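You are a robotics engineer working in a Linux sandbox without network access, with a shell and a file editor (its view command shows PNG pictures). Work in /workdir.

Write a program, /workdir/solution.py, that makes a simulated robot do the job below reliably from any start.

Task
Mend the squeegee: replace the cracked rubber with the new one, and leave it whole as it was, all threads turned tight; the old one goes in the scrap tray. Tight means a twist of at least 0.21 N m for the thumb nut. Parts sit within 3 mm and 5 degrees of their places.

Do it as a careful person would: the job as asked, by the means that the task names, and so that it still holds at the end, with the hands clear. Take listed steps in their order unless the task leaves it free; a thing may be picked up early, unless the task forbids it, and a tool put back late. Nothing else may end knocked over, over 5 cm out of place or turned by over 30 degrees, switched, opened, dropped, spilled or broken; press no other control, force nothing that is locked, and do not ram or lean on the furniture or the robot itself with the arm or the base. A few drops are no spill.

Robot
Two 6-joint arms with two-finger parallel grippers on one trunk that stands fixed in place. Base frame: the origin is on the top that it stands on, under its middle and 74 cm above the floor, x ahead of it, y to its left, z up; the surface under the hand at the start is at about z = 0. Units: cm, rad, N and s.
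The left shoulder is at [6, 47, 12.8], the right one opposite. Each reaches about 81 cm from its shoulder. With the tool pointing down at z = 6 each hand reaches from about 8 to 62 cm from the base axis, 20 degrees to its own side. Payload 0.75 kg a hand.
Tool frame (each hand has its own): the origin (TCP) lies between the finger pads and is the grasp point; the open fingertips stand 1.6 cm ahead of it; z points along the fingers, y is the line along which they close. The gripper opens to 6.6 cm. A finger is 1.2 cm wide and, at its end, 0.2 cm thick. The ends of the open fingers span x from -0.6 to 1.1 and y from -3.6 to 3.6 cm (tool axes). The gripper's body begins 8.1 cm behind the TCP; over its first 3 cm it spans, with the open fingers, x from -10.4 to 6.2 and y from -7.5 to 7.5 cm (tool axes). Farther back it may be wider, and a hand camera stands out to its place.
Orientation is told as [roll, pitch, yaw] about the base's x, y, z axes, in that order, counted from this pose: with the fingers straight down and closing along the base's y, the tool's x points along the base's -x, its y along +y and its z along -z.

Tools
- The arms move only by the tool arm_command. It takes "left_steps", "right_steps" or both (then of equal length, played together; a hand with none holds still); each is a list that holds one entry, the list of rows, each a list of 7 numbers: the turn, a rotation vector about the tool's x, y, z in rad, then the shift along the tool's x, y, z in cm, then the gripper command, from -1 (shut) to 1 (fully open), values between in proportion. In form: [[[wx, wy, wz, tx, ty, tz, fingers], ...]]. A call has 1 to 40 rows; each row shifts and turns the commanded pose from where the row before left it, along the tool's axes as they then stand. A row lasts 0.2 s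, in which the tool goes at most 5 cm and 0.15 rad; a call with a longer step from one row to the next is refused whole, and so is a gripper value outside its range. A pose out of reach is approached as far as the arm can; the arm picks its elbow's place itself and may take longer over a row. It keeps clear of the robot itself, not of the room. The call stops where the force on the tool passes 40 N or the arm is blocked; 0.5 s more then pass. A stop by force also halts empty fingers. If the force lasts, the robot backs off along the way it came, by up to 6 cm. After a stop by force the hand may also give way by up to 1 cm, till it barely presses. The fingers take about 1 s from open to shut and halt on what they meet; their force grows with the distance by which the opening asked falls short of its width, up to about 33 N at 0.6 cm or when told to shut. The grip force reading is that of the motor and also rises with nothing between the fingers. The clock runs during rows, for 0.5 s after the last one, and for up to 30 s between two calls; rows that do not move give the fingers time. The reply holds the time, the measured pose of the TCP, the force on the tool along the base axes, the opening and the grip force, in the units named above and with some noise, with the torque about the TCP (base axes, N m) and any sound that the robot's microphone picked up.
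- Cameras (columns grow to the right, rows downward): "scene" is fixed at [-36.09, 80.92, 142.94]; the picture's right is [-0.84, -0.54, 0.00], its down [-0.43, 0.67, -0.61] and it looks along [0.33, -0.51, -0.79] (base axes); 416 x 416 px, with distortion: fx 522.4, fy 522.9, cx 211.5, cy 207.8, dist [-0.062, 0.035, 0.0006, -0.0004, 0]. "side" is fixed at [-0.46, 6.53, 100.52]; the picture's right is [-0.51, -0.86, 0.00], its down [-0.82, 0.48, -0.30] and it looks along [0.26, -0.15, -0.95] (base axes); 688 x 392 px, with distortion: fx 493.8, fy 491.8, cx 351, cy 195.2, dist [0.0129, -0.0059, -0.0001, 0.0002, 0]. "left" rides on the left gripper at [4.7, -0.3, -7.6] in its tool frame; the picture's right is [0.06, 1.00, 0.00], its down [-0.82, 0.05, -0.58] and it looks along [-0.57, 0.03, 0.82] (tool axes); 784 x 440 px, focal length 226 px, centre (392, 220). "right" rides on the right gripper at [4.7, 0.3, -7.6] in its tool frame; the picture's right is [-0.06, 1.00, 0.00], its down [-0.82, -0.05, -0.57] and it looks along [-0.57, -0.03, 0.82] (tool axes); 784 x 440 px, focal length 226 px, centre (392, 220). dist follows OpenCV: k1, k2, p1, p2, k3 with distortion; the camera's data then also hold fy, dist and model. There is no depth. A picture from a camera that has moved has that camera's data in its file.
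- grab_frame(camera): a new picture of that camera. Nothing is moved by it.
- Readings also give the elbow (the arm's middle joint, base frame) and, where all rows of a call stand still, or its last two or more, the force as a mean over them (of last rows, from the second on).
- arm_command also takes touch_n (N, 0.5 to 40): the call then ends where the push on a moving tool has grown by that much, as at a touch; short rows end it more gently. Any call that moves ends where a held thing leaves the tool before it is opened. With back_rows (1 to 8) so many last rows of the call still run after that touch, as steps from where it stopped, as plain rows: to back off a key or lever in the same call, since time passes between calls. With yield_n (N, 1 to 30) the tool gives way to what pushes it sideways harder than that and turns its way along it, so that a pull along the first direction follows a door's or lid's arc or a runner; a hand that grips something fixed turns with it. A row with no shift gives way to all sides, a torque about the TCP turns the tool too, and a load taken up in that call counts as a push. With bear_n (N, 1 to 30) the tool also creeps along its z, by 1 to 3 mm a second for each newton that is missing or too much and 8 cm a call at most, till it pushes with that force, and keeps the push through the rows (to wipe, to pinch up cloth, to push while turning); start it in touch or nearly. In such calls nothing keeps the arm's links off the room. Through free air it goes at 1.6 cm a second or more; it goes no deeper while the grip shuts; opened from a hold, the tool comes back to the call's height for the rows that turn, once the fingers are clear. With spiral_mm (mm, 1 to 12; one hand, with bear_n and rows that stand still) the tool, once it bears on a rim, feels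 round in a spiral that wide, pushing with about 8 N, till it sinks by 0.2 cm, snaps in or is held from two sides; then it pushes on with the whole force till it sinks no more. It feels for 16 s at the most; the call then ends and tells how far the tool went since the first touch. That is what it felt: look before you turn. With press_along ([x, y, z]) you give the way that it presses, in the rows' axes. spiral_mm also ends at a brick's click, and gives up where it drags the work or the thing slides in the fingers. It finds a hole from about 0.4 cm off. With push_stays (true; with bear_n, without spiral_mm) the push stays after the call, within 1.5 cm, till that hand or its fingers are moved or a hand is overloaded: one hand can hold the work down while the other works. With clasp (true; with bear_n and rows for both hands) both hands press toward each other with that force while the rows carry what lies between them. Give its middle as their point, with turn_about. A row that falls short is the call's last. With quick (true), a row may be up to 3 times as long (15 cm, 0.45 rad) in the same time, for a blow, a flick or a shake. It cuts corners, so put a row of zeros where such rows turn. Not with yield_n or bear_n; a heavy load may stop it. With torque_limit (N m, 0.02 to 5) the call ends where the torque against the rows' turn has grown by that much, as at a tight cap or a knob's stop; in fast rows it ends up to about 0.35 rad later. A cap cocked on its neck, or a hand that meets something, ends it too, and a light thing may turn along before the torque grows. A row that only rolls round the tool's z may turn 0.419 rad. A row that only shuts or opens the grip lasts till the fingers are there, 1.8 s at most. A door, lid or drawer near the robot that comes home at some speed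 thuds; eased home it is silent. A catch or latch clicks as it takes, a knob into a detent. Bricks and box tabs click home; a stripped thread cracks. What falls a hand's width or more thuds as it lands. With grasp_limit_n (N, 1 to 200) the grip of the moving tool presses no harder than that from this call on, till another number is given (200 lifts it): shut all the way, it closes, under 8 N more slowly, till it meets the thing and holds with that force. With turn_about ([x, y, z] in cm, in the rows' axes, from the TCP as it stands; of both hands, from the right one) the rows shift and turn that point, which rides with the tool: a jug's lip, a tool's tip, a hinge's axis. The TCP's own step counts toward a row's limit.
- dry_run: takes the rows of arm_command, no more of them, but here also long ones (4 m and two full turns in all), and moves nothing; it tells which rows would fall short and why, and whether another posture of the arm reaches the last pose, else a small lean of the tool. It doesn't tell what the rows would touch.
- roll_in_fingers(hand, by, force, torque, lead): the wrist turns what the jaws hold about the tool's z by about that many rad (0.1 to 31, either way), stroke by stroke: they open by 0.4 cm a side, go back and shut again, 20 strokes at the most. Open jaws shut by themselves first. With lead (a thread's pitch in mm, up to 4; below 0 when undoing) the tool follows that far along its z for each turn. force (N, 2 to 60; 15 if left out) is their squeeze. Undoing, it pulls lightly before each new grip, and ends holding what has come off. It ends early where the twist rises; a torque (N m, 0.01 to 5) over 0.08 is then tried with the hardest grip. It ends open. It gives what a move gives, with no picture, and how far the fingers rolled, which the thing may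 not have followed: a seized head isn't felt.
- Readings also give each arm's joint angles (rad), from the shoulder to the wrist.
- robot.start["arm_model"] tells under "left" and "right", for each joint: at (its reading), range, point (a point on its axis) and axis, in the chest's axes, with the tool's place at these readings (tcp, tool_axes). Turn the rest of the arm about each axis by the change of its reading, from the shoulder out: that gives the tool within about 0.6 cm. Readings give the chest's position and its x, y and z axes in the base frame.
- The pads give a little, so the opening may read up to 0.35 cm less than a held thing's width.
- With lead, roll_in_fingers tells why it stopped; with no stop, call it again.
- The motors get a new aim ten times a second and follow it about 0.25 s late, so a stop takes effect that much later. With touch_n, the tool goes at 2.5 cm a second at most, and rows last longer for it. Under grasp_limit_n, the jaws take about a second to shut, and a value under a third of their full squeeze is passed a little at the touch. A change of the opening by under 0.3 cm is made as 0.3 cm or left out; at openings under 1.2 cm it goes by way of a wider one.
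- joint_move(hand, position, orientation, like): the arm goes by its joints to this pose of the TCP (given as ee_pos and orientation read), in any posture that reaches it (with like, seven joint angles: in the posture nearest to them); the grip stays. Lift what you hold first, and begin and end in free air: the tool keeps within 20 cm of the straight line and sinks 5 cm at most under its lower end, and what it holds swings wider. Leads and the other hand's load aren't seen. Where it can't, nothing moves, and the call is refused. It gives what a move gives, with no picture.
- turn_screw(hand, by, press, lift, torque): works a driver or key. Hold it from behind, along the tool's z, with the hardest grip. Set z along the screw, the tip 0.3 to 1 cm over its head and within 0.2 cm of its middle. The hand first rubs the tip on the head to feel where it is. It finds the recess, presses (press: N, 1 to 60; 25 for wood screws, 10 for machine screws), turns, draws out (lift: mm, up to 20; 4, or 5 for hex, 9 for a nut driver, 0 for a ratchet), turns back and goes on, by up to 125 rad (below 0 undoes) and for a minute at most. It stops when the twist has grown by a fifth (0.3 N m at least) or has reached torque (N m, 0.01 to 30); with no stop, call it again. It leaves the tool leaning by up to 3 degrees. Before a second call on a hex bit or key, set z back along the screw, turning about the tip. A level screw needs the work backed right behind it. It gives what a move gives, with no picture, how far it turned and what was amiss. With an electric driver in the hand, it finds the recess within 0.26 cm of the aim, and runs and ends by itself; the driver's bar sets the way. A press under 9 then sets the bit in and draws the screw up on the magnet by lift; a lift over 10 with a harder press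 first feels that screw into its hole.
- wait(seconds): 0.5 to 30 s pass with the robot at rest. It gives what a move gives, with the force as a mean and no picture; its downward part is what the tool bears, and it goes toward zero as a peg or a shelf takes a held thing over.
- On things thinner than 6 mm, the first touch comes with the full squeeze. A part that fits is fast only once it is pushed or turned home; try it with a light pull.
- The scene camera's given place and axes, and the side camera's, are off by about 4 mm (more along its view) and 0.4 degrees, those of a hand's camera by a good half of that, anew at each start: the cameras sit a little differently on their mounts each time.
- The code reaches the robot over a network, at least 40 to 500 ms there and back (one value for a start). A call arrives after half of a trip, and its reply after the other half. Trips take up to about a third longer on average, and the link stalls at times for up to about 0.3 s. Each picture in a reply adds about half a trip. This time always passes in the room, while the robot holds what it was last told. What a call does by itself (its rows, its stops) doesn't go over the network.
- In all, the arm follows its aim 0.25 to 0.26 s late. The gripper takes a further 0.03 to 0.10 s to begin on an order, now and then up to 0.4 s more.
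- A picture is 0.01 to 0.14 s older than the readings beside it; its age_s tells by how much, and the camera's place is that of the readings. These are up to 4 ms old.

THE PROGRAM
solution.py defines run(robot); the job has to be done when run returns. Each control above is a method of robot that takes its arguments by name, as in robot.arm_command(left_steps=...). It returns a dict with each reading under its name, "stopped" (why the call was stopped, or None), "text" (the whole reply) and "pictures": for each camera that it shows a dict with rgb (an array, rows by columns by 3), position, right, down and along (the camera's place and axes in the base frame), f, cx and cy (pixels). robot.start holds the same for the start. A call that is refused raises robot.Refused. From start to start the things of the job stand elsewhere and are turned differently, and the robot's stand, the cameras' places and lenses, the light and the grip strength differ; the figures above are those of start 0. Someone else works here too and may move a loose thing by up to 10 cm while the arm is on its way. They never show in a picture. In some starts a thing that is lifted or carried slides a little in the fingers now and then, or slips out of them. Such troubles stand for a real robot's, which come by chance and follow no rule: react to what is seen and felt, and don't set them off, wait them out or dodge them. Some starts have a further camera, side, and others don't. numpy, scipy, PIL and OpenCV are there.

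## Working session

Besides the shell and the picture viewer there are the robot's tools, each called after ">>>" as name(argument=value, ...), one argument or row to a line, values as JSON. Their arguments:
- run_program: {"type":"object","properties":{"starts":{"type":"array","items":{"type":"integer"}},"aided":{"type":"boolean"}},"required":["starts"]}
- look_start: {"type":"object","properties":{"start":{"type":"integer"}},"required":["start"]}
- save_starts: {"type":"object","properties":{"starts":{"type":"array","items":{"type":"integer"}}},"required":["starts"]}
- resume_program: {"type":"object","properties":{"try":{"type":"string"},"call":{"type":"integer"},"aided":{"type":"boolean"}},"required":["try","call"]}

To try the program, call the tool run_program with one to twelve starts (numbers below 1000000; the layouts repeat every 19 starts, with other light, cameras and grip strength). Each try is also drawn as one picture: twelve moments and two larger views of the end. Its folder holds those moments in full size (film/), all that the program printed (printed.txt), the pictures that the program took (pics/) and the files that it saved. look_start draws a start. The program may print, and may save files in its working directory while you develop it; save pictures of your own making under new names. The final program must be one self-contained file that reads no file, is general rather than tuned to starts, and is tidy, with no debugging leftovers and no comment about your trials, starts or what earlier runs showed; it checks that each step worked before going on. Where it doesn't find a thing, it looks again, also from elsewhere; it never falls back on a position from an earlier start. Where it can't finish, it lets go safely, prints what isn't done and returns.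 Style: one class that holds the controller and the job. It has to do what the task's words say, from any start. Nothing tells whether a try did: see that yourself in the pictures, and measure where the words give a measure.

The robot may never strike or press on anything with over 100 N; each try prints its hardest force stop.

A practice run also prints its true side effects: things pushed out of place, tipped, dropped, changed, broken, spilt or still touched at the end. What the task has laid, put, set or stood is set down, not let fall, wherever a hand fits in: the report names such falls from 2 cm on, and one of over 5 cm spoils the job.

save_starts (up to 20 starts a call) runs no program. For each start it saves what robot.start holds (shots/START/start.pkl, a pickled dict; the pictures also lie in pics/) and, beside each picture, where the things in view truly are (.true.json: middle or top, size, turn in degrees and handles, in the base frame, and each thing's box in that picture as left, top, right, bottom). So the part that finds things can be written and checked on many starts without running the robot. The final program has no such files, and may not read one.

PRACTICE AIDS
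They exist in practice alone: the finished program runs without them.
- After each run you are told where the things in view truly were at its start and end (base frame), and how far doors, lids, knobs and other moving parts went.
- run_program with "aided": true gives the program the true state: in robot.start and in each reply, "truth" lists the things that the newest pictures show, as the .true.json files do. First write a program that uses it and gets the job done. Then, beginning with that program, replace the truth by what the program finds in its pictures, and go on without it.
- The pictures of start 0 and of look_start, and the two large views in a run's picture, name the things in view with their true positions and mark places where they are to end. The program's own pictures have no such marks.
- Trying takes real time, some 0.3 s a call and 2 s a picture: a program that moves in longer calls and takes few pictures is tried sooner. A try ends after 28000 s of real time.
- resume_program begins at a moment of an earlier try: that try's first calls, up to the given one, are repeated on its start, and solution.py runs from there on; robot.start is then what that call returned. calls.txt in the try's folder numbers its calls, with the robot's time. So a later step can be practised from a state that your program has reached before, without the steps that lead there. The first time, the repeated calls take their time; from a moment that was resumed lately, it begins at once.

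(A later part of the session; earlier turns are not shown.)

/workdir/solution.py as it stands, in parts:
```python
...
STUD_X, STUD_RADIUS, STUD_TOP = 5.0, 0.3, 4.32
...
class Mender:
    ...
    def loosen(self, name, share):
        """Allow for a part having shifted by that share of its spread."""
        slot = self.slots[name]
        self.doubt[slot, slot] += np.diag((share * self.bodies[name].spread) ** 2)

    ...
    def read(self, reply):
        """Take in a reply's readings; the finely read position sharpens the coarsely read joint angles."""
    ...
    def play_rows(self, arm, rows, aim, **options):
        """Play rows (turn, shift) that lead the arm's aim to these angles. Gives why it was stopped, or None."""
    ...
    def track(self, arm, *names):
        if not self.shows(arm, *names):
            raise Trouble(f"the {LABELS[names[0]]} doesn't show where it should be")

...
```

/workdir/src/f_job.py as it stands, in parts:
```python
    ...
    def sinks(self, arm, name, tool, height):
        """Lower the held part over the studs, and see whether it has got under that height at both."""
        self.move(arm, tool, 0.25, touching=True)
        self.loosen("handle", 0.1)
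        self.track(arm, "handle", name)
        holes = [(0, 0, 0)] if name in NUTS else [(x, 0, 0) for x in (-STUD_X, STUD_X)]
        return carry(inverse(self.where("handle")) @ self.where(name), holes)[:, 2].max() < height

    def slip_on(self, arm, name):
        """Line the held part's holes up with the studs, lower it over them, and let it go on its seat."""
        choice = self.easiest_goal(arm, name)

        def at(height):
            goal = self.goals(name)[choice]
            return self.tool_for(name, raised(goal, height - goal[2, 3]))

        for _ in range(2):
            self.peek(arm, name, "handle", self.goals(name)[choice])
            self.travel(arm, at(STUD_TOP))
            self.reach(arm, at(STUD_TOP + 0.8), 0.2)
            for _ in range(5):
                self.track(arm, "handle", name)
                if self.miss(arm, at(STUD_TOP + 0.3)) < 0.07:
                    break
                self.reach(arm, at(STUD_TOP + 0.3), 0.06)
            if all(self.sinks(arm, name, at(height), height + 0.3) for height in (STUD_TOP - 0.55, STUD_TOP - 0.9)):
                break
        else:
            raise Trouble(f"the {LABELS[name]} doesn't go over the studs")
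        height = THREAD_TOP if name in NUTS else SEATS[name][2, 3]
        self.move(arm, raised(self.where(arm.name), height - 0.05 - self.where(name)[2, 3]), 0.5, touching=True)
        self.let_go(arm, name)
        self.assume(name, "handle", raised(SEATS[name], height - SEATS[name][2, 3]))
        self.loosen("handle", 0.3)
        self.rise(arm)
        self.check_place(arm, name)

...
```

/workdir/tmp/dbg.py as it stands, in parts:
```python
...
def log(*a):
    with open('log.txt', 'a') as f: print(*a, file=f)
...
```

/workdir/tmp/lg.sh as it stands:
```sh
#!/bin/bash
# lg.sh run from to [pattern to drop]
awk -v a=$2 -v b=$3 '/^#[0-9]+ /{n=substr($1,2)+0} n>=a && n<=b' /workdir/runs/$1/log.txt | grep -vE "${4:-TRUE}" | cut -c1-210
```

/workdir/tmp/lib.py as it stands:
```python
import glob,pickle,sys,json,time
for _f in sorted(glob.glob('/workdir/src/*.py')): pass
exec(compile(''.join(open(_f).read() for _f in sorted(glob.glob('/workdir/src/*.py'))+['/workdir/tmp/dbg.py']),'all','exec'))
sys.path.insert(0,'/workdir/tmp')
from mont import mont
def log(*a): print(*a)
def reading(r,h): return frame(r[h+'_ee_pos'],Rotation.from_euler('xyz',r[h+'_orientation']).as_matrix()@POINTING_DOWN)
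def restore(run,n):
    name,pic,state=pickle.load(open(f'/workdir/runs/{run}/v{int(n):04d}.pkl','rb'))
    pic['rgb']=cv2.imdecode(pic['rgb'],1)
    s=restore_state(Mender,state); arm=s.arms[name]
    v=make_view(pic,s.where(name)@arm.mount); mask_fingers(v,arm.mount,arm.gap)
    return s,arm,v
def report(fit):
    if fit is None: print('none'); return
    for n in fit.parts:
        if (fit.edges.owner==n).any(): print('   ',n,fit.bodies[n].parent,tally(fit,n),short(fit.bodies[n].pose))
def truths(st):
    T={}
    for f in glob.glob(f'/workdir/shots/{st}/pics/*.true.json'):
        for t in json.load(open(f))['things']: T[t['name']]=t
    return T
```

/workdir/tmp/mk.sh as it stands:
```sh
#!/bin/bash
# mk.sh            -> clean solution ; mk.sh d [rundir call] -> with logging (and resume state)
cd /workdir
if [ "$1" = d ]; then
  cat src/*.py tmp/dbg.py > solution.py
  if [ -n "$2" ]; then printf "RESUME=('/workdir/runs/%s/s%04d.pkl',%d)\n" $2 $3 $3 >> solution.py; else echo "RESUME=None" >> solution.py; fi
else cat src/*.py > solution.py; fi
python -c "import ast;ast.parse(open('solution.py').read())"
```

```bash
cd /workdir && python tmp/ins.py nut1 017_start25 | head -40 | cut -c1-200; n=$(grep -E "== slip_on \w+ nut1" runs/017_start25/log.txt | head -1 | sed 's/.*@//'); tmp/lg.sh 017_start25 $n $((n+26)) "TRUE|fit|  (new|strip|nut0|old) " 
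```

```text
--- 017_start25
== slip_on right nut1 @451
   #455 hand [0.02 0.01 2.06] [ 0.13 -0.85  0.  ] | on [ 7.08 -0.3   6.69] [-0.2  0.9 -0.6] 0/0+46/47 8/16+34/85 |  52.0 0 [6.6, 8.1] Fz -1.8
   #458 hand [0.02 0.   2.07] [-0.06 -1.32  0.  ] | on [5.07 0.07 5.12] [-0.4  0.7 -0.1] 0/0+47/47 22/22+46/46 |  52.0 1 [5.0, 6.6] Fz -1.0
   #461 hand [0.02 0.   2.07] [-0.06 -1.27  0.  ] | on [5.03 0.02 4.63] [-0. -0.  0.] 0/0+47/47 21/21+43/46 |  53.0 1 [4.5, 6.1] Fz -2.1
   #463 hand [0.02 0.   2.08] [ 0.01 -1.51  0.  ] | on [ 5.01 -0.01  4.34] [-0.2  0.  -0.1] 0/0+47/47 21/21+50/55 |  52.0 1 [4.2, 5.8] Fz 3.0
   #467 hand [0.03 0.   2.07] [ 0.05 -1.64  0.  ] | on [ 6.97 -0.04  6.88] [-0.  -0.   0.2] 0/0+46/47 14/17+30/84 |  53.0 1 [6.8, 8.4] Fz -2.7
   #470 hand [0.02 0.   2.07] [ 0.08 -1.49  0.  ] | on [ 5.15 -0.05  5.16] [ 0.  -0.  -0.3] 0/0+47/47 22/22+47/54 |  52.0 1 [5.1, 6.6] Fz -1.9
   #473 hand [0.02 0.   2.07] [-0.05 -1.49  0.  ] | on [ 4.96 -0.01  4.62] [-0.1 -0.   0. ] 0/0+47/47 22/22+45/46 |  52.0 1 [4.5, 6.1] Fz -1.0
   #475 hand [0.02 0.   2.08] [-0.1  -1.58  0.  ] | on [4.93 0.05 4.39] [-0.3 -0.2 -0. ] 0/0+47/47 21/21+44/54 |  52.0 1 [4.3, 5.9] Fz 1.3
!! TROUBLE in slip_on the second thumb nut doesn't go over the studs
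== slip_on right nut1 @497
   #501 hand [0.2  0.   2.09] [ 0.03 -1.72  0.  ] | on [6.75 0.03 6.71] [ 0.3  1.3 -0. ] 0/0+47/47 15/18+30/85 |  52.0 1 [6.6, 8.1] Fz -2.2
   #504 hand [0.2  0.   2.09] [-0.03 -1.59  0.  ] | on [ 5.19 -0.08  5.28] [-0.3  0.1  0.1] 0/0+47/47 22/23+45/45 |  52.0 2 [5.1, 6.7] Fz -1.9
   #508 hand [0.2  0.   2.09] [-0.04 -1.77  0.  ] | on [4.97 0.03 4.55] [0.1 0.2 0.1] 0/0+47/47 22/22+45/46 |  52.0 2 [4.4, 6.0] Fz 0.7
   #510 hand [0.19 0.   2.1 ] [ 0.   -1.68  0.  ] | on [4.89 0.08 4.43] [-0.2 -0.3  0.1] 0/0+47/47 22/22+45/46 |  52.0 2 [4.3, 5.9] Fz 4.0
   #514 hand [0.2  0.   2.09] [ 0.   -1.58  0.  ] | on [6.83 0.1  6.83] [ 0.1 -0.2  0.3] 0/0+46/47 15/17+30/80 |  52.0 2 [6.7, 8.3] Fz -0.3
   #517 hand [0.2  0.01 2.1 ] [ 0.08 -1.75  0.  ] | on [ 5.05 -0.01  5.15] [ 0.1  0.2 -0.1] 0/0+47/47 23/23+46/46 |  52.0 1 [5.0, 6.6] Fz -1.6
   #519 hand [0.19 0.   2.1 ] [ 0.   -1.71  0.  ] | on [5.02 0.03 4.58] [-0.2  0.1 -0.1] 0/0+47/47 22/22+44/46 |  52.0 2 [4.4, 6.0] Fz -1.8
   #521 hand [0.19 0.   2.1 ] [-0.02 -1.7   0.  ] | on [4.95 0.05 4.43] [-0.4 -0.4  0.2] 0/0+47/47 22/22+45/46 |  52.0 2 [4.3, 5.9] Fz 4.9
!! TROUBLE in slip_on the second thumb nut doesn't go over the studs
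== slip_on right nut1 @543
   #547 hand [ 0.16 -0.    2.04] [-0.15 -1.63  0.  ] | on [6.76 0.06 6.78] [-0.1  1.  -0. ] 0/0+45/46 15/18+29/86 |  51.0 1 [6.6, 8.2] Fz -0.8
   #550 hand [0.16 0.   2.04] [-0.05 -1.59  0.  ] | on [ 5.15 -0.02  5.11] [ 0.2  0.1 -0.3] 0/0+46/46 22/22+46/46 |  51.0 1 [4.9, 6.5] Fz -1.9
   #554 hand [0.14 0.   2.06] [-0.13 -1.3   0.  ] | on [ 4.95 -0.05  4.58] [ 0.  -0.3  0.2] 0/0+46/46 22/22+45/45 |  52.0 2 [4.4, 6.0] Fz -1.0
   #556 hand [0.12 0.   2.09] [-0.27 -1.28  0.  ] | on [4.95 0.01 4.4 ] [-0.6 -0.5 -0.4] 0/0+44/46 22/22+45/46 |  51.0 2 [4.3, 5.9] Fz 2.1
   #560 hand [0.15 0.   2.05] [-0.02 -1.58  0.  ] | on [ 7.04 -0.09  6.7 ] [0.6 0.5 0.3] 0/0+46/46 15/17+30/74 |  52.0 1 [6.6, 8.1] Fz -1.3
   #563 hand [0.15 0.   2.04] [-0.05 -1.5   0.  ] | on [ 5.08 -0.04  5.29] [-0.1 -0.  -0.1] 0/0+46/46 22/23+45/46 |  51.0 2 [5.1, 6.7] Fz -3.5
   #567 hand [0.15 0.   2.04] [-0.06 -1.52  0.  ] | on [ 4.97 -0.06  4.68] [ 0.  -0.1  0. ] 0/0+46/46 22/22+46/46 |  51.0 2 [4.5, 6.1] Fz -3.6
   #569 hand [0.14 0.   2.07] [-0.16 -1.6   0.  ] | on [4.92 0.08 4.41] [-0.5 -0.2 -0. ] 0/0+46/46 22/22+45/46 |  51.0 1 [4.3, 5.9] Fz 4.1
!! TROUBLE in slip_on the second thumb nut doesn't go over the studs
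== slip_on right nut1 @591
   #595 hand [0.17 0.   2.08] [ 0.03 -1.66  0.  ] | on [7.18 0.06 6.8 ] [ 0.2  1.  -0.1] 0/0+46/47 14/16+31/83 |  52.0 0 [6.7, 8.2] Fz -1.0
   #598 hand [ 0.18 -0.    2.08] [-0.09 -2.02  0.  ] | on [5.01 0.07 5.25] [-0.2  0.5 -0.1] 0/0+47/47 23/23+45/46 |  52.0 1 [5.1, 6.7] Fz -0.4
   #603 hand [0.16 0.01 2.09] [-0.03 -1.73  0.  ] | on [ 4.98 -0.04  4.63] [ 0.  -0.2  0.1] 0/0+47/47 22/22+43/45 |  52.0 2 [4.5, 6.1] Fz -1.4
   #605 hand [0.17 0.   2.1 ] [-0.08 -1.99  0.  ] | on [ 5.06 -0.03  4.35] [-0.3  0.2 -0.1] 0/0+47/47 21/22+48/51 |  52.0 1 [4.2, 5.8] Fz 1.8
   #609 hand [0.17 0.01 2.09] [ 0.11 -1.85  0.  ] | on [ 6.96 -0.05  6.61] [ 0.4 -0.2  0.3] 0/0+47/47 15/17+27/84 |  52.0 2 [6.5, 8.1] Fz -2.4
   #612 hand [0.17 0.   2.09] [ 0.04 -1.92  0.  ] | on [ 5.08 -0.02  5.06] [ 0.2 -0.  -0.3] 0/0+47/47 22/22+46/46 |  52.0 1 [4.9, 6.5] Fz -2.9
   #617 hand [0.16 0.   2.1 ] [-0.09 -1.88  0.  ] | on [4.93 0.01 4.59] [-0.2  0.1 -0.1] 0/0+47/47 22/22+46/46 |  52.0 1 [4.5, 6.0] Fz -2.1
   #622 hand [0.17 0.   2.1 ] [-0.01 -1.95  0.  ] | on [5.06 0.1  4.67] [-0.1  0.1 -0.3] 0/0+47/47 22/22+45/46 |  52.0 1 [4.5, 6.1] Fz -1.4
#451 grab right
       nut1 right [-0.01, 0.01, 2.05, -179.85, -0.22, 180.0]
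== slip_on right nut1 @451
== peek right nut1 handle .. @451
#452 t=765.2 r 5  pos [29.41, -15.47, 8.45] q6 -0.995 F [-0.2, 1.4, -1.3] Tz -0.02 gap 2.51 33.0   
     to [ 29.24 -15.01   8.7 ] miss [-0.3  0.3 -0.2] mm [-3. -2.  0.]
#453 t=767.3 r 7  pos [21.11, -10.55, 8.43] q6 -0.899 F [-1.2, 0.8, -1.8] Tz -0.04 gap 2.51 33.2   
     to [ 20.85 -10.12   8.86] miss [-0.1  1.2  1.7] mm [1. 5. 5.]
#454 grab right
       nut1 right [0.02, 0.01, 2.06, -179.88, -0.8, 180.0]
== sight right handle @454
#455 grab right
       handle None [17.61, -3.82, -0.0, -0.09, 0.06, -61.29]
       nut1 right [0.02, 0.01, 2.06, -179.87, -0.85, 180.0] on handle [7.08, -0.3, 6.69, -0.17, 0.93, 179.45]
   -> True
#456 t=770.2 r 5  pos [20.53, -8.63, 8.3] q6 -0.888 F [1.2, 0.3, -1.2] Tz 0.0 gap 2.51 32.7   
     to [20.03 -8.22  8.7 ] miss [ 0.9 -1.1  0.6] mm [-1.  9. -2.]
#457 t=772.1 r 5  pos [20.41, -8.52, 6.82] q6 -0.885 F [1.0, 3.0, -1.0] Tz 0.03 gap 2.51 32.9   
     to [20.03 -8.22  7.18] miss [-0.5 -0.8  0.1] mm [ 3.  5. -2.]
#458 grab right
       handle None [17.59, -3.75, -0.0, -0.1, 0.06, -61.14]
       nut1 right [0.02, 0.0, 2.07, 179.94, -1.32, -180.0] on handle [5.07, 0.07, 5.12, -0.38, 0.7, 179.88]
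#459 t=774.2 r 5  pos [20.22, -8.54, 6.24] q6 -0.894 F [-0.6, 1.2, -1.3] Tz -0.05 gap 2.51 33.0   
     to [20.03 -8.15  6.69] miss [-0.3  1.   0.7] mm [-1.  2.  1.]
#460 t=775.9 r 5  pos [20.36, -8.55, 6.29] q6 -0.901 F [0.1, -1.6, -2.1] Tz -0.01 gap 2.51 33.2   
     to [20.03 -8.15  6.69] miss [ 0.5 -0.3  0.1] mm [-1.  0. -1.]
#461 grab right
       handle None [17.6, -3.73, -0.0, -0.1, 0.07, -61.06]
       nut1 right [0.02, 0.0, 2.07, 179.94, -1.27, -180.0] on handle [5.03, 0.02, 4.63, -0.03, -0.01, 180.0]
#462 t=778.7 r 8  pos [20.34, -8.56, 6.04] q6 -0.901 F [-3.0, -5.1, 3.0] Tz -0.02 gap 2.51 33.0   
     to [20.05 -8.13  5.84] miss [ 0.2 -0.  -6.1] mm [ 5. -5.  1.]
#463 grab right
       handle None [17.62, -3.73, -0.0, -0.1, 0.07, -60.99]
       nut1 right [0.02, 0.0, 2.08, -179.99, -1.51, 180.0] on handle [5.01, -0.01, 4.34, -0.19, -0.0, 179.88]
== peek right nut1 handle .. @463
#464 t=781.0 r 6  pos [20.5, -8.59, 8.18] q6 -0.899 F [2.4, 7.3, -0.8] Tz 0.0 gap 2.51 33.5   
     to [20.07 -8.15  8.7 ] miss [ 0.9 -0.9  1.6] mm [ 2.  7. -2.]
#465 t=782.8 r 5  pos [21.31, -10.36, 8.57] q6 -0.942 F [-0.6, -0.1, -2.7] Tz -0.02 gap 2.51 33.0   
     to [21.04 -9.88  8.84] miss [ 0.3  0.5 -0.9] mm [ 1. -2.  1.]
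#466 grab right
       nut1 right [0.02, -0.0, 2.07, 179.99, -1.45, 180.0]
== sight right handle @466
#467 grab right
       handle None [17.64, -3.75, -0.0, -0.11, 0.08, -61.17]
       nut1 right [0.03, 0.0, 2.07, -179.95, -1.64, 180.0] on handle [6.97, -0.04, 6.88, -0.03, -0.01, -179.76]
   -> True
#468 t=785.9 r 5  pos [20.31, -8.74, 8.4] q6 -0.899 F [-0.6, -2.0, -0.4] Tz 0.0 gap 2.51 32.9   
     to [20.08 -8.16  8.7 ] miss [ 0.8  1.5 -0.8] mm [ 1. -2.  1.]
#469 t=787.8 r 6  pos [20.38, -8.68, 6.82] q6 -0.901 F [0.7, 2.0, -1.9] Tz 0.02 gap 2.51 33.1   
     to [20.08 -8.16  7.19] miss [ 0.8  0.3 -0.1] mm [-1.  3. -0.]
#470 grab right
       handle None [17.63, -3.72, -0.0, -0.11, 0.08, -60.97]
       nut1 right [0.02, 0.0, 2.07, -179.92, -1.49, 180.0] on handle [5.15, -0.05, 5.16, 0.05, -0.02, 179.68]
#471 t=789.9 r 5  pos [20.43, -8.54, 6.28] q6 -0.901 F [-0.3, -2.5, -2.3] Tz 0.0 gap 2.51 33.0   
     to [20.09 -8.12  6.69] miss [ 0.6 -0.7  0.1] mm [1. 2. 3.]
#472 t=791.6 r 5  pos [20.33, -8.5, 6.29] q6 -0.906 F [-1.2, -0.8, -1.0] Tz 0.05 gap 2.51 33.0   
     to [20.09 -8.12  6.69] miss [-0.3 -0.1 -0. ] mm [-0. -1. -1.]
#473 grab right
       handle None [17.63, -3.71, -0.0, -0.11, 0.08, -60.89]
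       nut1 right [0.02, 0.0, 2.07, 179.95, -1.49, -180.0] on handle [4.96, -0.01, 4.62, -0.1, -0.04, -179.97]
#474 t=794.4 r 8  pos [20.36, -8.46, 6.07] q6 -0.908 F [-2.6, -6.4, 1.3] Tz -0.06 gap 2.51 32.6   
     to [20.1  -8.11  5.84] miss [-0.7 -0.5 -6.3] mm [ 4. -7.  2.]
#475 grab right
       handle None [17.64, -3.7, -0.0, -0.11, 0.09, -60.92]
       nut1 right [0.02, 0.0, 2.08, 179.9, -1.58, -180.0] on handle [4.93, 0.05, 4.39, -0.3, -0.24, 179.99]
!! TROUBLE in slip_on the second thumb nut doesn't go over the studs
== recover @475
#476 t=796.7 r 6  pos [20.48, -8.31, 8.3] q6 -0.911 F [0.6, 3.6, -0.3] Tz 0.03 gap 2.51 33.3   
     to [20.12 -8.04  8.7 ] miss [-0.9 -1.5  0.2] mm [-1. -1. -3.]
== free_spot right nut1 () @476
#477 grab scene
```

```bash
cd /workdir && for n in 461 463 475 510 521 556 569 605; do tmp/lg.sh 017_start25 $n $n "xxx" | grep -E "grab|TRUE (thumb|clamp)|on handle" | tr '\n' ' ' | sed 's/  */ /g; s/TRUE//g' | cut -c1-330; echo; done; cat tmp/zoom.py; python tmp/zoom.py 017_start25 463 475 556 605
```

```text
#461 grab right  clamp strip [17.5, -4.0, 2.2] -62.0 0 [1.8, 2.6]  thumb nut [15.0, 0.4, 3.3] -116.0 0 [2.6, 4.1]  thumb nut [19.8, -8.3, 5.3] 53.0 1 [4.5, 6.1] nut1 right [0.02, 0.0, 2.07, 179.94, -1.27, -180.0] on handle [5.03, 0.02, 4.63, -0.03, -0.01, 180.0] 

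#463 grab right  clamp strip [17.5, -4.0, 2.2] -62.0 0 [1.8, 2.6]  thumb nut [15.0, 0.4, 3.3] -116.0 0 [2.6, 4.1]  thumb nut [19.8, -8.3, 5.0] 52.0 1 [4.2, 5.8] nut1 right [0.02, 0.0, 2.08, -179.99, -1.51, 180.0] on handle [5.01, -0.01, 4.34, -0.19, -0.0, 179.88] 

#475 grab right  clamp strip [17.5, -4.0, 2.2] -61.0 0 [1.8, 2.6]  thumb nut [15.0, 0.4, 3.3] -116.0 0 [2.6, 4.1]  thumb nut [19.8, -8.2, 5.1] 52.0 1 [4.3, 5.9] nut1 right [0.02, 0.0, 2.08, 179.9, -1.58, -180.0] on handle [4.93, 0.05, 4.39, -0.3, -0.24, 179.99] 

#510 grab right  clamp strip [17.5, -4.0, 2.2] -61.0 0 [1.8, 2.6]  thumb nut [15.0, 0.4, 3.3] -116.0 0 [2.6, 4.1]  thumb nut [19.8, -8.1, 5.1] 52.0 2 [4.3, 5.9] nut1 right [0.19, 0.0, 2.1, 180.0, -1.68, 180.0] on handle [4.89, 0.08, 4.43, -0.18, -0.27, -179.95] 

#521 grab right  clamp strip [17.5, -4.0, 2.2] -61.0 0 [1.8, 2.6]  thumb nut [15.0, 0.4, 3.3] -116.0 0 [2.6, 4.1]  thumb nut [19.8, -8.2, 5.1] 52.0 2 [4.3, 5.9] nut1 right [0.19, 0.0, 2.1, 179.98, -1.7, 180.0] on handle [4.95, 0.05, 4.43, -0.38, -0.4, -179.82] 

#556 grab right  clamp strip [17.5, -3.9, 2.2] -61.0 0 [1.8, 2.6]  thumb nut [15.0, 0.4, 3.3] -116.0 0 [2.6, 4.1]  thumb nut [19.8, -8.2, 5.1] 51.0 2 [4.3, 5.9] nut1 right [0.12, 0.0, 2.09, 179.73, -1.28, -180.0] on handle [4.95, 0.01, 4.4, -0.57, -0.46, 179.62] 

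#569 grab right  clamp strip [17.5, -3.9, 2.2] -61.0 0 [1.8, 2.6]  thumb nut [15.0, 0.4, 3.3] -116.0 0 [2.6, 4.1]  thumb nut [19.9, -8.1, 5.1] 51.0 1 [4.3, 5.9] nut1 right [0.14, 0.0, 2.07, 179.84, -1.6, -180.0] on handle [4.92, 0.08, 4.41, -0.45, -0.2, 179.99] 

#605 grab right  clamp strip [17.5, -3.9, 2.2] -61.0 0 [1.8, 2.6]  thumb nut [15.0, 0.4, 3.3] -116.0 0 [2.6, 4.1]  thumb nut [19.8, -8.3, 5.0] 52.0 1 [4.2, 5.8] nut1 right [0.17, 0.0, 2.1, 179.92, -1.99, -180.0] on handle [5.06, -0.03, 4.35, -0.29, 0.15, 179.86] 

exec(open('/workdir/tmp/lib.py').read())
ims=[]
for p in sys.argv[2:]:
    run=sys.argv[1]
    if '/' in p: run,p=p.split('/')
    n,root=p.split(':') if ':' in p else (p,'handle')
    s,arm,v=restore(run,n)
    fit=s.match(arm,v,s.root(root)); print(p); report(fit); im=draw(v,fit,6); ims.append(im[170*6:300*6,330*6:460*6])
mont(ims,2 if len(ims)>1 else 1,'/workdir/tmp/m1.png',0.8 if len(ims)>1 else 1,labels=sys.argv[2:])
463
    handle None 21/21+50/55 [17.62, -3.73, -0.0, -0.1, 0.07, -60.99]
    new handle 19/19+19/19 [0.05, -1.39, 0.9, -0.0, 0.03, -0.02]
    strip handle 60/65+10/10 [0.1, 0.06, 1.81, -0.0, 0.01, -0.37]
    nut0 handle 0/0+74/74 [-5.0, -0.0, 2.6, 0.01, -0.0, 0.0]
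    nut1 right 0/0+47/47 [0.02, 0.0, 2.08, -179.99, -1.51, 180.0]
475
    handle None 21/21+44/54 [17.64, -3.7, -0.0, -0.11, 0.09, -60.92]
    new handle 19/19+19/19 [0.06, -1.39, 0.9, 0.0, 0.04, -0.03]
    strip handle 60/66+10/10 [0.11, 0.06, 1.81, -0.0, 0.01, -0.39]
    nut0 handle 0/0+73/73 [-5.0, -0.0, 2.6, 0.0, -0.0, 0.0]
    nut1 right 0/0+47/47 [0.02, 0.0, 2.08, 179.9, -1.58, -180.0]
556
    handle None 22/22+45/46 [17.63, -3.65, -0.01, -0.12, 0.13, -60.9]
    new handle 19/19+18/18 [0.05, -1.39, 0.9, 0.0, 0.02, 0.09]
    strip handle 60/66+10/11 [0.1, 0.06, 1.81, -0.0, 0.0, -0.33]
    nut0 handle 0/0+74/74 [-5.0, -0.0, 2.6, 0.01, -0.0, 0.0]
    nut1 right 0/0+44/46 [0.12, 0.0, 2.09, 179.73, -1.28, -180.0]
605
    handle None 21/22+48/51 [17.63, -3.64, -0.01, -0.12, 0.15, -60.81]
    new handle 19/19+19/19 [0.06, -1.39, 0.9, 0.0, 0.01, -0.06]
    strip handle 62/67+11/11 [0.11, 0.06, 1.81, -0.0, 0.0, -0.38]
    nut0 handle 0/0+74/74 [-5.0, -0.0, 2.59, 0.01, -0.01, 0.0]
    nut1 right 0/0+47/47 [0.17, 0.0, 2.1, 179.92, -1.99, -180.0]
```

View /workdir/tmp/m1.png

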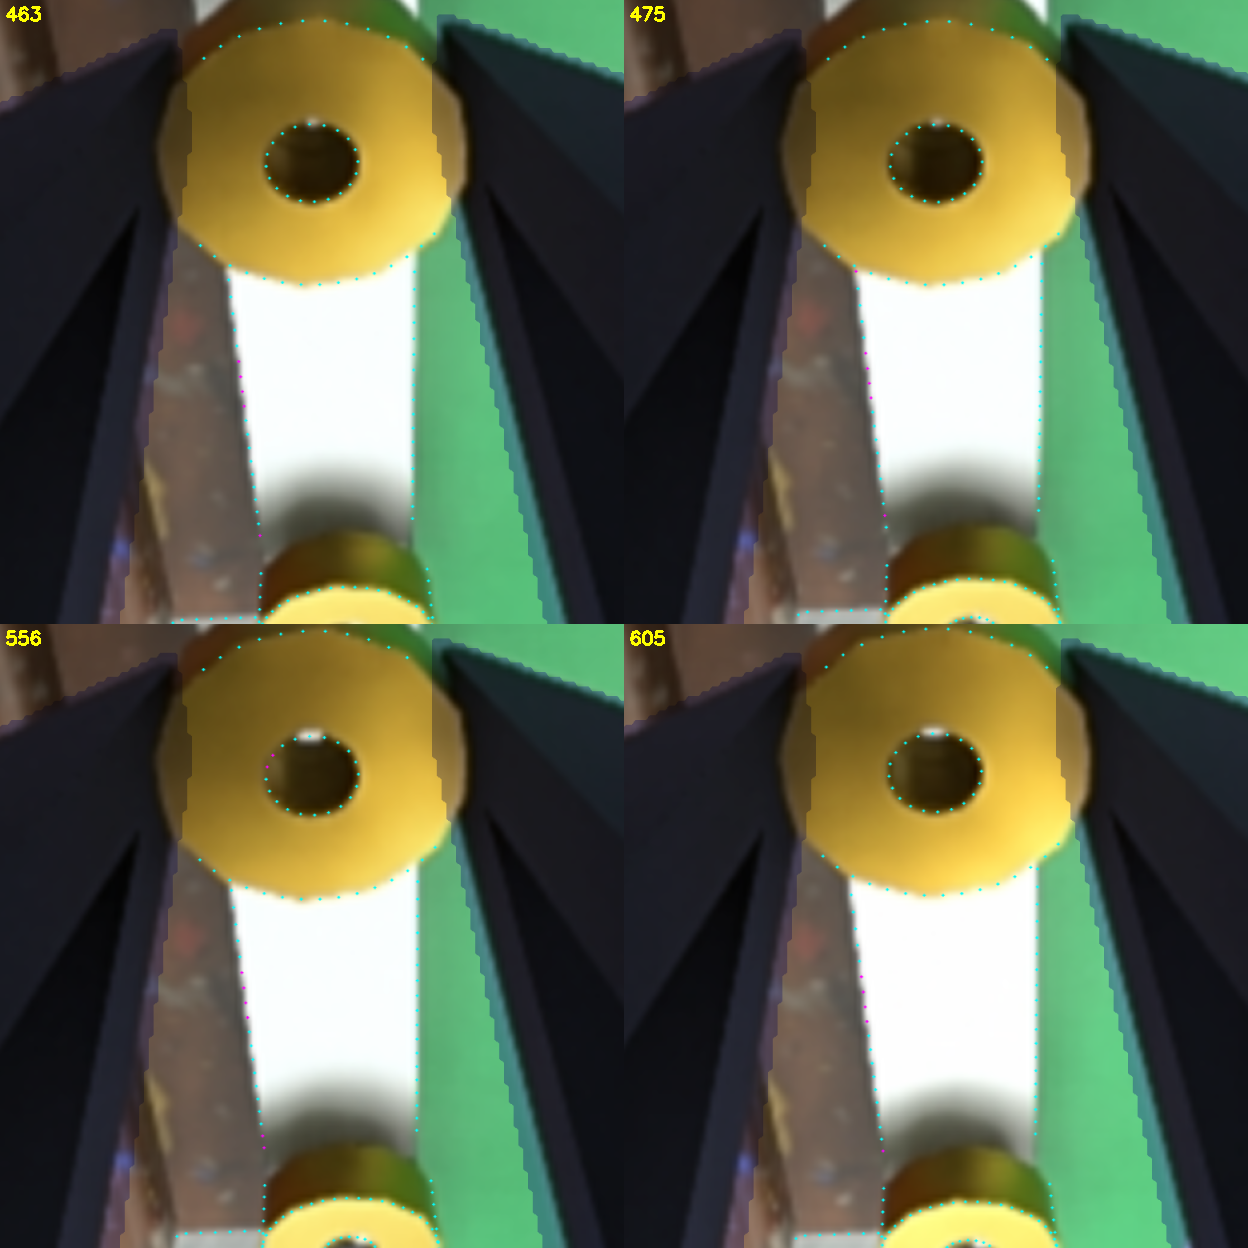

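```bash
cd /workdir && cp -r src tmp/src_v4 && grep -E "^== (deliver|screw)" runs/017_start25/log.txt | head -8; python - <<'EOF'
import re
s=open('src/f_job.py').read()
old='''            if all(self.sinks(arm, name, at(height), height + 0.3) for height in (STUD_TOP - 0.55, STUD_TOP - 0.9)):
                break
'''
new=old+'''            self.play_rows(arm, [np.zeros(6)] * 3, arm.aim, bear_n=4, spiral_mm=3)
            log(self.robot.last['text'])
            arm.aim = arm.angles
            arm.lag_doubt[:, 0, :], arm.lag_doubt[:, :, 0] = 0.0, 0.0
            arm.lag_doubt[:, 0, 0] = arm.play ** 2
            self.loosen("handle", 0.3)
            self.track(arm, "handle", name)
            raise SystemExit
'''
assert old in s
open('src/f_job.py','w').write(s.replace(old,new))
EOF
tmp/mk.sh d 017_start25 $(grep -E "^== deliver nut1" runs/017_start25/log.txt | head -1 | sed 's/.*@//'); tail -1 solution.py
```

```text
== deliver old @205
== deliver new @230
== deliver strip @263
== deliver nut0 @296
== screw_down nut0 @330
== deliver nut1 @440
== deliver nut1 @486
== deliver nut1 @532
RESUME=('/workdir/runs/017_start25/s0440.pkl',440)
```

>>> resume_program(
  try="017_start25",
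  call=440,
  aided=true,
)

```text
start 25: the program ran to its end; ended at 809 s after 36 calls; force stops 0; side effects: sq nut1 is still touched; picture: runs/020_start25/film.png
truly, at the start (base frame, cm): squeegee handle middle [20.6, -2.9, 2.2], turned -62.0 degrees; new rubber middle [16.8, -23.1, 0.5], turned 30.0 degrees; clamp strip middle [17.7, -4.4, 2.2], turned -62.0 degrees; thumb nut middle [15.4, 0.0, 3.3], turned -62.0 degrees; thumb nut middle [20.1, -8.8, 3.3], turned -62.0 degrees; cracked rubber middle [16.5, -5.0, 1.4], turned -62.0 degrees; scrap top [16.0, 24.3, 0.4], turned -81.0 degrees; squeegee leaflet middle [50.5, 8.6, 13.3], turned -83.0 degrees; scrap tray middle [16.0, 24.3, 1.3], turned -81.0 degrees
truly, at the end (base frame, cm): squeegee handle middle [20.3, -2.8, 2.2], turned -61.0 degrees; new rubber middle [16.3, -4.9, 1.3], turned -61.0 degrees; clamp strip middle [17.6, -4.3, 2.2], turned -61.0 degrees; thumb nut middle [15.1, 0.1, 3.3], turned -116.0 degrees; thumb nut middle [19.9, -8.7, 4.1], turned 57.0 degrees; cracked rubber middle [15.8, 24.3, 0.9], turned -81.0 degrees; scrap top [16.0, 24.3, 0.4], turned -81.0 degrees; scrap tray middle [16.0, 24.3, 1.3], turned -81.0 degrees; squeegee leaflet middle [50.5, 8.6, 13.3], turned -83.0 degrees
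```

```bash
cd /workdir && d=$(ls -d runs/020*); echo $d; tail -48 $d/log.txt | grep -vE "TRUE (sq|new|cra|scr)" | cut -c1-300
```

```text
runs/020_start25
      TRUE clamp strip [17.5, -4.0, 2.2] -62.0 0 [1.8, 2.6]
      TRUE thumb nut [15.0, 0.4, 3.3] -116.0 0 [2.6, 4.1]
      TRUE thumb nut [19.9, -8.2, 5.0] 55.0 2 [4.2, 5.9]
   fit handle  {'handle': '29/29+28/29', 'new': '30/30+7/7', 'strip': '37/37+8/8', 'nut0': '0/0+0/0', 'nut1': '0/0+45/50'} tool [-0.01  0.    0.01  0.   -0.   -0.  ]
       handle None [17.62, -3.78, 0.0, -0.13, 0.08, -61.11]
       new handle [0.02, -1.39, 0.9, -0.0, -0.0, 0.23]
       strip handle [0.06, 0.05, 1.81, 0.02, -0.05, -0.17]
       nut1 right [-0.01, -0.0, 2.05, 179.93, -0.87, -180.0] on handle [4.86, 0.2, 4.21, -0.23, 0.54, 150.12]
#475 t=808.4 r 3 {'bear_n': 4, 'spiral_mm': 3} pos [20.41, -8.92, 4.98] q6 -0.358 F [-1.2, -0.8, -1.1] Tz -0.03 gap 2.62 32.9 STOP stopped in row 3 (right hand): it sank and bears again, or is held from two sides; the commanded pose is now the measured one ['the right tool went since the first touch
time: 808.4
left_ee_pos: [29.86, 47.58, 23.8]
left_orientation: [0.002, 0.007, -0.054]
left_contact_force: [0.5, -0.6, -1.2]
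left_mean force: [0.0, 0.11, -0.03]
left_ft_torque: [0.0, -0.04, 0.02]
left_finger_gap: 3.62
left_gripper_force: 0.1
left_joint angles: [-0.023, -0.393, 0.0, 1.932, -0.003, 1.611, -0.077]
left_elbow: [0.02, 46.89, 42.8]
right_ee_pos: [20.41, -8.92, 4.98]
right_orientation: [-0.042, 0.033, 1.619]
right_contact_force: [-1.2, -0.8, -1.1]
right_mean force: [0.42, 3.32, 7.01]
right_ft_torque: [0.27, -0.12, -0.03]
right_finger_gap: 2.62
right_gripper_force: 32.9
right_joint angles: [1.234, 0.311, 0.0, 1.77, -0.059, 1.077, -0.358]
right_elbow: [10.9, -33.0, 39.6]
right joints allow a turn about the tool's z of: [3.316, -2.618]
the right tool went since the first touch: [-0.09, -0.54, -0.95]
chest position: [0.01, 0.01, 12.79]
chest axes: [[1.0, 0.0, 0.0], [0.0, 1.0, 0.0], [0.0, 0.0, 1.0]]
stopped in row 3 (right hand): it sank and bears again, or is held from two sides; the commanded pose is now the measured one
#476 grab right
      TRUE clamp strip [17.6, -4.3, 2.2] -61.0 0 [1.8, 2.6]
      TRUE thumb nut [15.1, 0.1, 3.3] -116.0 0 [2.6, 4.1]
      TRUE thumb nut [19.9, -8.7, 4.1] 57.0 0 [3.3, 4.8]
   fit handle  {'handle': '28/28+28/29', 'new': '27/27+7/7', 'strip': '36/36+8/8', 'nut0': '0/0+0/0', 'nut1': '0/0+48/49'} tool [-0.02 -0.    0.02  0.   -0.   -0.  ]
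       handle None [17.66, -4.09, 0.0, -0.14, 0.08, -60.98]
       new handle [0.01, -1.39, 0.9, -0.0, 0.0, 0.18]
       strip handle [0.08, 0.05, 1.81, 0.03, -0.06, -0.23]
       nut1 right [0.03, -0.01, 1.96, 179.93, -0.83, -180.0] on handle [5.02, -0.03, 3.35, -0.51, -0.11, 149.76]
```

```bash
cd /workdir && grep -E "^#|TRUE squeegee handle|^!!|^== (unscrew|stroke|recover)" runs/017_start21/log.txt | awk '/^#[0-9]+ /{n=substr($1,2)+0} n<=125' | grep -vE "grab" | awk '/TRUE/{if($0==p)next; p=$0} {print}' | cut -c1-150 | sed -n 1,200p | grep -B22 -A6 -m1 '!!'; grep "TRUE squeegee handle" runs/017_start21/log.txt | uniq -c | head -40
```

```text
      7       TRUE squeegee handle [37.0, 1.9, 2.2] -8.0 0 [0.0, 4.3]
      1       TRUE squeegee handle [37.1, 1.9, 2.2] -8.0 0 [0.0, 4.3]
      2       TRUE squeegee handle [37.2, 2.0, 2.2] -7.0 0 [0.0, 4.3]
      1       TRUE squeegee handle [37.1, 1.9, 2.2] -7.0 0 [0.0, 4.3]
      1       TRUE squeegee handle [37.1, 2.0, 2.2] -7.0 0 [0.0, 4.3]
      1       TRUE squeegee handle [37.1, 1.9, 2.2] -6.0 0 [0.0, 4.3]
      1       TRUE squeegee handle [37.0, 1.9, 2.2] -6.0 0 [0.0, 4.3]
      6       TRUE squeegee handle [37.0, 1.8, 2.2] -6.0 0 [0.0, 4.3]
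      2       TRUE squeegee handle [36.9, 1.7, 2.2] -7.0 0 [0.0, 4.3]
      1       TRUE squeegee handle [36.9, 1.6, 2.2] -8.0 0 [0.0, 4.3]
      1       TRUE squeegee handle [36.8, 1.5, 2.2] -7.0 0 [0.0, 4.3]
      4       TRUE squeegee handle [41.4, -8.3, 2.2] 123.0 0 [0.0, 4.3]
      1       TRUE squeegee handle [41.3, -8.2, 2.2] 123.0 0 [0.0, 4.3]
      1       TRUE squeegee handle [41.4, -8.2, 2.2] 123.0 0 [0.0, 4.3]
      6       TRUE squeegee handle [41.4, -8.3, 2.2] 123.0 0 [0.0, 4.3]
      6       TRUE squeegee handle [41.2, -8.3, 2.2] 123.0 0 [0.0, 4.3]
     40       TRUE squeegee handle [41.3, -8.3, 2.2] 123.0 0 [0.0, 4.3]
     27       TRUE squeegee handle [41.2, -8.4, 2.2] 123.0 0 [0.0, 4.3]
      1       TRUE squeegee handle [41.1, -8.4, 2.2] 123.0 0 [0.0, 4.3]
     19       TRUE squeegee handle [41.2, -8.4, 2.2] 123.0 0 [0.0, 4.3]
      1       TRUE squeegee handle [41.2, -8.3, 2.2] 123.0 0 [0.0, 4.3]
      2       TRUE squeegee handle [41.3, -8.3, 2.2] 124.0 0 [0.0, 4.3]
      1       TRUE squeegee handle [41.4, -8.2, 2.2] 125.0 0 [0.0, 4.3]
      1       TRUE squeegee handle [41.5, -8.0, 2.2] 124.0 0 [0.0, 4.3]
      1       TRUE squeegee handle [41.6, -8.0, 2.2] 124.0 0 [0.0, 4.3]
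      1       TRUE squeegee handle [41.5, -8.0, 2.2] 124.0 0 [0.0, 4.3]
      1       TRUE squeegee handle [41.6, -7.9, 2.2] 125.0 0 [0.0, 4.3]
      1       TRUE squeegee handle [41.6, -7.9, 2.2] 126.0 0 [0.0, 4.3]
      1       TRUE squeegee handle [41.6, -8.0, 2.2] 126.0 0 [0.0, 4.3]
      1       TRUE squeegee handle [41.6, -8.1, 2.2] 126.0 0 [0.0, 4.3]
      1       TRUE squeegee handle [41.4, -8.2, 2.2] 125.0 0 [0.0, 4.3]
      1       TRUE squeegee handle [41.2, -8.3, 2.2] 124.0 0 [0.0, 4.3]
      2       TRUE squeegee handle [41.1, -8.4, 2.2] 123.0 0 [0.0, 4.3]
      1       TRUE squeegee handle [41.0, -8.5, 2.2] 124.0 0 [0.0, 4.3]
      1       TRUE squeegee handle [41.1, -8.3, 2.2] 122.0 0 [0.0, 4.3]
     11       TRUE squeegee handle [41.4, -8.0, 2.2] 120.0 0 [0.0, 4.3]
      5       TRUE squeegee handle [41.3, -8.1, 2.2] 120.0 0 [0.0, 4.3]
      4       TRUE squeegee handle [41.3, -8.2, 2.2] 120.0 0 [0.0, 4.3]
      1       TRUE squeegee handle [41.2, -8.3, 2.2] 121.0 0 [0.0, 4.3]
      1       TRUE squeegee handle [40.8, -8.4, 2.2] 118.0 0 [0.0, 4.3]
```

```bash
cd /workdir && grep -E "^==|^!!" runs/017_start21/log.txt | sed -n 1,40p | cut -c1-100; grep -nE "^#|TRUE squeegee handle|^!!" runs/017_start21/log.txt | grep -B26 -m1 '!!' | cut -c1-170
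```

```text
== find tray @4
== sight left tray @7
== find new @8
== sight right new @12
== find handle @13
== sight right handle @16
== unscrew nut0 @17
== stroke_range nut0 @17
== approach right nut0 -1.7776761859407644 @17
== sight right handle @19
== comes_off right nut0 @77
== free_spot right nut0 () @80
== set_down right nut0 .. @82
== unscrew nut1 @91
== stroke_range nut1 @91
== approach right nut1 -1.9078104539641736 @91
== sight right handle @94
!! TROUBLE in unscrew the second thumb nut doesn't show where it should be
== recover @144
== unscrew nut1 @145
== stroke_range nut1 @145
== approach right nut1 -1.9033694072164118 @145
== sight right handle @147
== comes_off right nut1 @170
== free_spot right nut1 () @173
== set_down right nut1 .. @175
== take_off strip @184
== plan strip .. @184
== approach right strip 2.1394164349321554 @184
== sight right handle @186
== free_spot right strip () @196
== set_down right strip .. @198
== deliver old @207
== plan old .. @207
== approach right old 2.1369218585205165 @207
== sight right handle @209
== free_spot right old .. @218
== set_down right old .. @220
== deliver old @229
== plan old .. @229
443:#123 t=201.9 r 14  pos [41.34, -2.03, 5.21] q6 2.834 F [3.8, 4.9, 1.1] Tz 0.0 gap 3.9 0.0   
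444:#124 grab right
445:      TRUE squeegee handle [36.9, 1.7, 2.2] -7.0 0 [0.0, 4.3]
457:#125 t=203.7 r 5  pos [41.39, -2.27, 4.79] q6 2.831 F [-1.9, -4.1, -3.0] Tz 0.02 gap 3.9 0.0   
459:#126 t=205.5 r 3  pos [41.41, -2.21, 4.78] q6 2.831 F [12.1, 15.0, 0.4] Tz 0.0 gap 2.65 32.6   
460:#127 t=209.0 r 14  pos [41.31, -2.27, 4.88] q6 -2.845 F [2.9, 4.6, 0.1] Tz -0.06 gap 2.61 32.7   
461:#128 t=210.0 r 2  pos [41.32, -2.26, 4.88] q6 -2.848 F [5.0, 6.3, 0.3] Tz 0.03 gap 2.61 32.9   
462:#129 t=211.4 r 3  pos [41.28, -2.29, 5.13] q6 -2.848 F [-6.0, -7.7, -2.9] Tz 0.0 gap 3.82 0.0   
463:#130 t=214.7 r 14  pos [41.26, -2.2, 5.13] q6 2.836 F [6.9, 8.8, 1.3] Tz -0.03 gap 3.82 0.0   
464:#131 grab right
465:      TRUE squeegee handle [36.9, 1.6, 2.2] -8.0 0 [0.0, 4.3]
477:#132 t=216.5 r 5  pos [41.36, -2.35, 5.07] q6 2.833 F [7.0, 7.6, 0.4] Tz 0.01 gap 3.82 0.1   
479:#133 t=217.9 r 3  pos [41.34, -2.34, 5.08] q6 2.833 F [-2.2, -1.1, 0.3] Tz 0.0 gap 2.69 33.1   
480:#134 t=221.3 r 14  pos [41.27, -2.4, 5.21] q6 -2.838 F [4.6, 5.7, 0.8] Tz -0.05 gap 2.69 33.6   
481:#135 t=222.2 r 2  pos [41.28, -2.38, 5.21] q6 -2.84 F [10.6, 12.3, 1.8] Tz 0.06 gap 2.69 32.6   
482:#136 t=223.6 r 3  pos [41.26, -2.42, 5.28] q6 -2.84 F [7.8, 10.9, 1.6] Tz -0.03 gap 3.9 0.0   
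483:#137 t=227.0 r 14  pos [41.27, -2.42, 5.14] q6 2.834 F [1.2, 1.5, -1.3] Tz 0.01 gap 3.9 0.1   
484:#138 grab right
485:      TRUE squeegee handle [36.8, 1.5, 2.2] -7.0 0 [0.0, 4.3]
497:#139 t=228.6 r 3  pos [41.22, -2.45, 5.16] q6 2.845 F [-3.7, -3.5, 0.2] Tz 0.02 gap 2.65 33.2   
498:#140 t=231.9 r 14  pos [41.21, -2.39, 5.27] q6 -2.836 F [7.7, 9.3, -0.3] Tz -0.03 gap 2.65 33.0   
499:#141 t=233.0 r 2  pos [41.22, -2.42, 5.51] q6 -2.84 F [5.9, 7.9, -0.4] Tz -0.06 gap 2.65 33.3   
500:#142 t=234.4 r 3  pos [41.18, -2.4, 5.62] q6 -2.84 F [-9.4, -10.7, -2.8] Tz 0.01 gap 3.86 0.0   
501:#143 t=237.8 r 14  pos [41.2, -2.44, 5.29] q6 2.838 F [-4.8, -6.6, -3.2] Tz -0.02 gap 3.86 0.1   
502:#144 grab right
503:      TRUE squeegee handle [41.4, -8.3, 2.2] 123.0 0 [0.0, 4.3]
511:!! TROUBLE in unscrew the second thumb nut doesn't show where it should be
```

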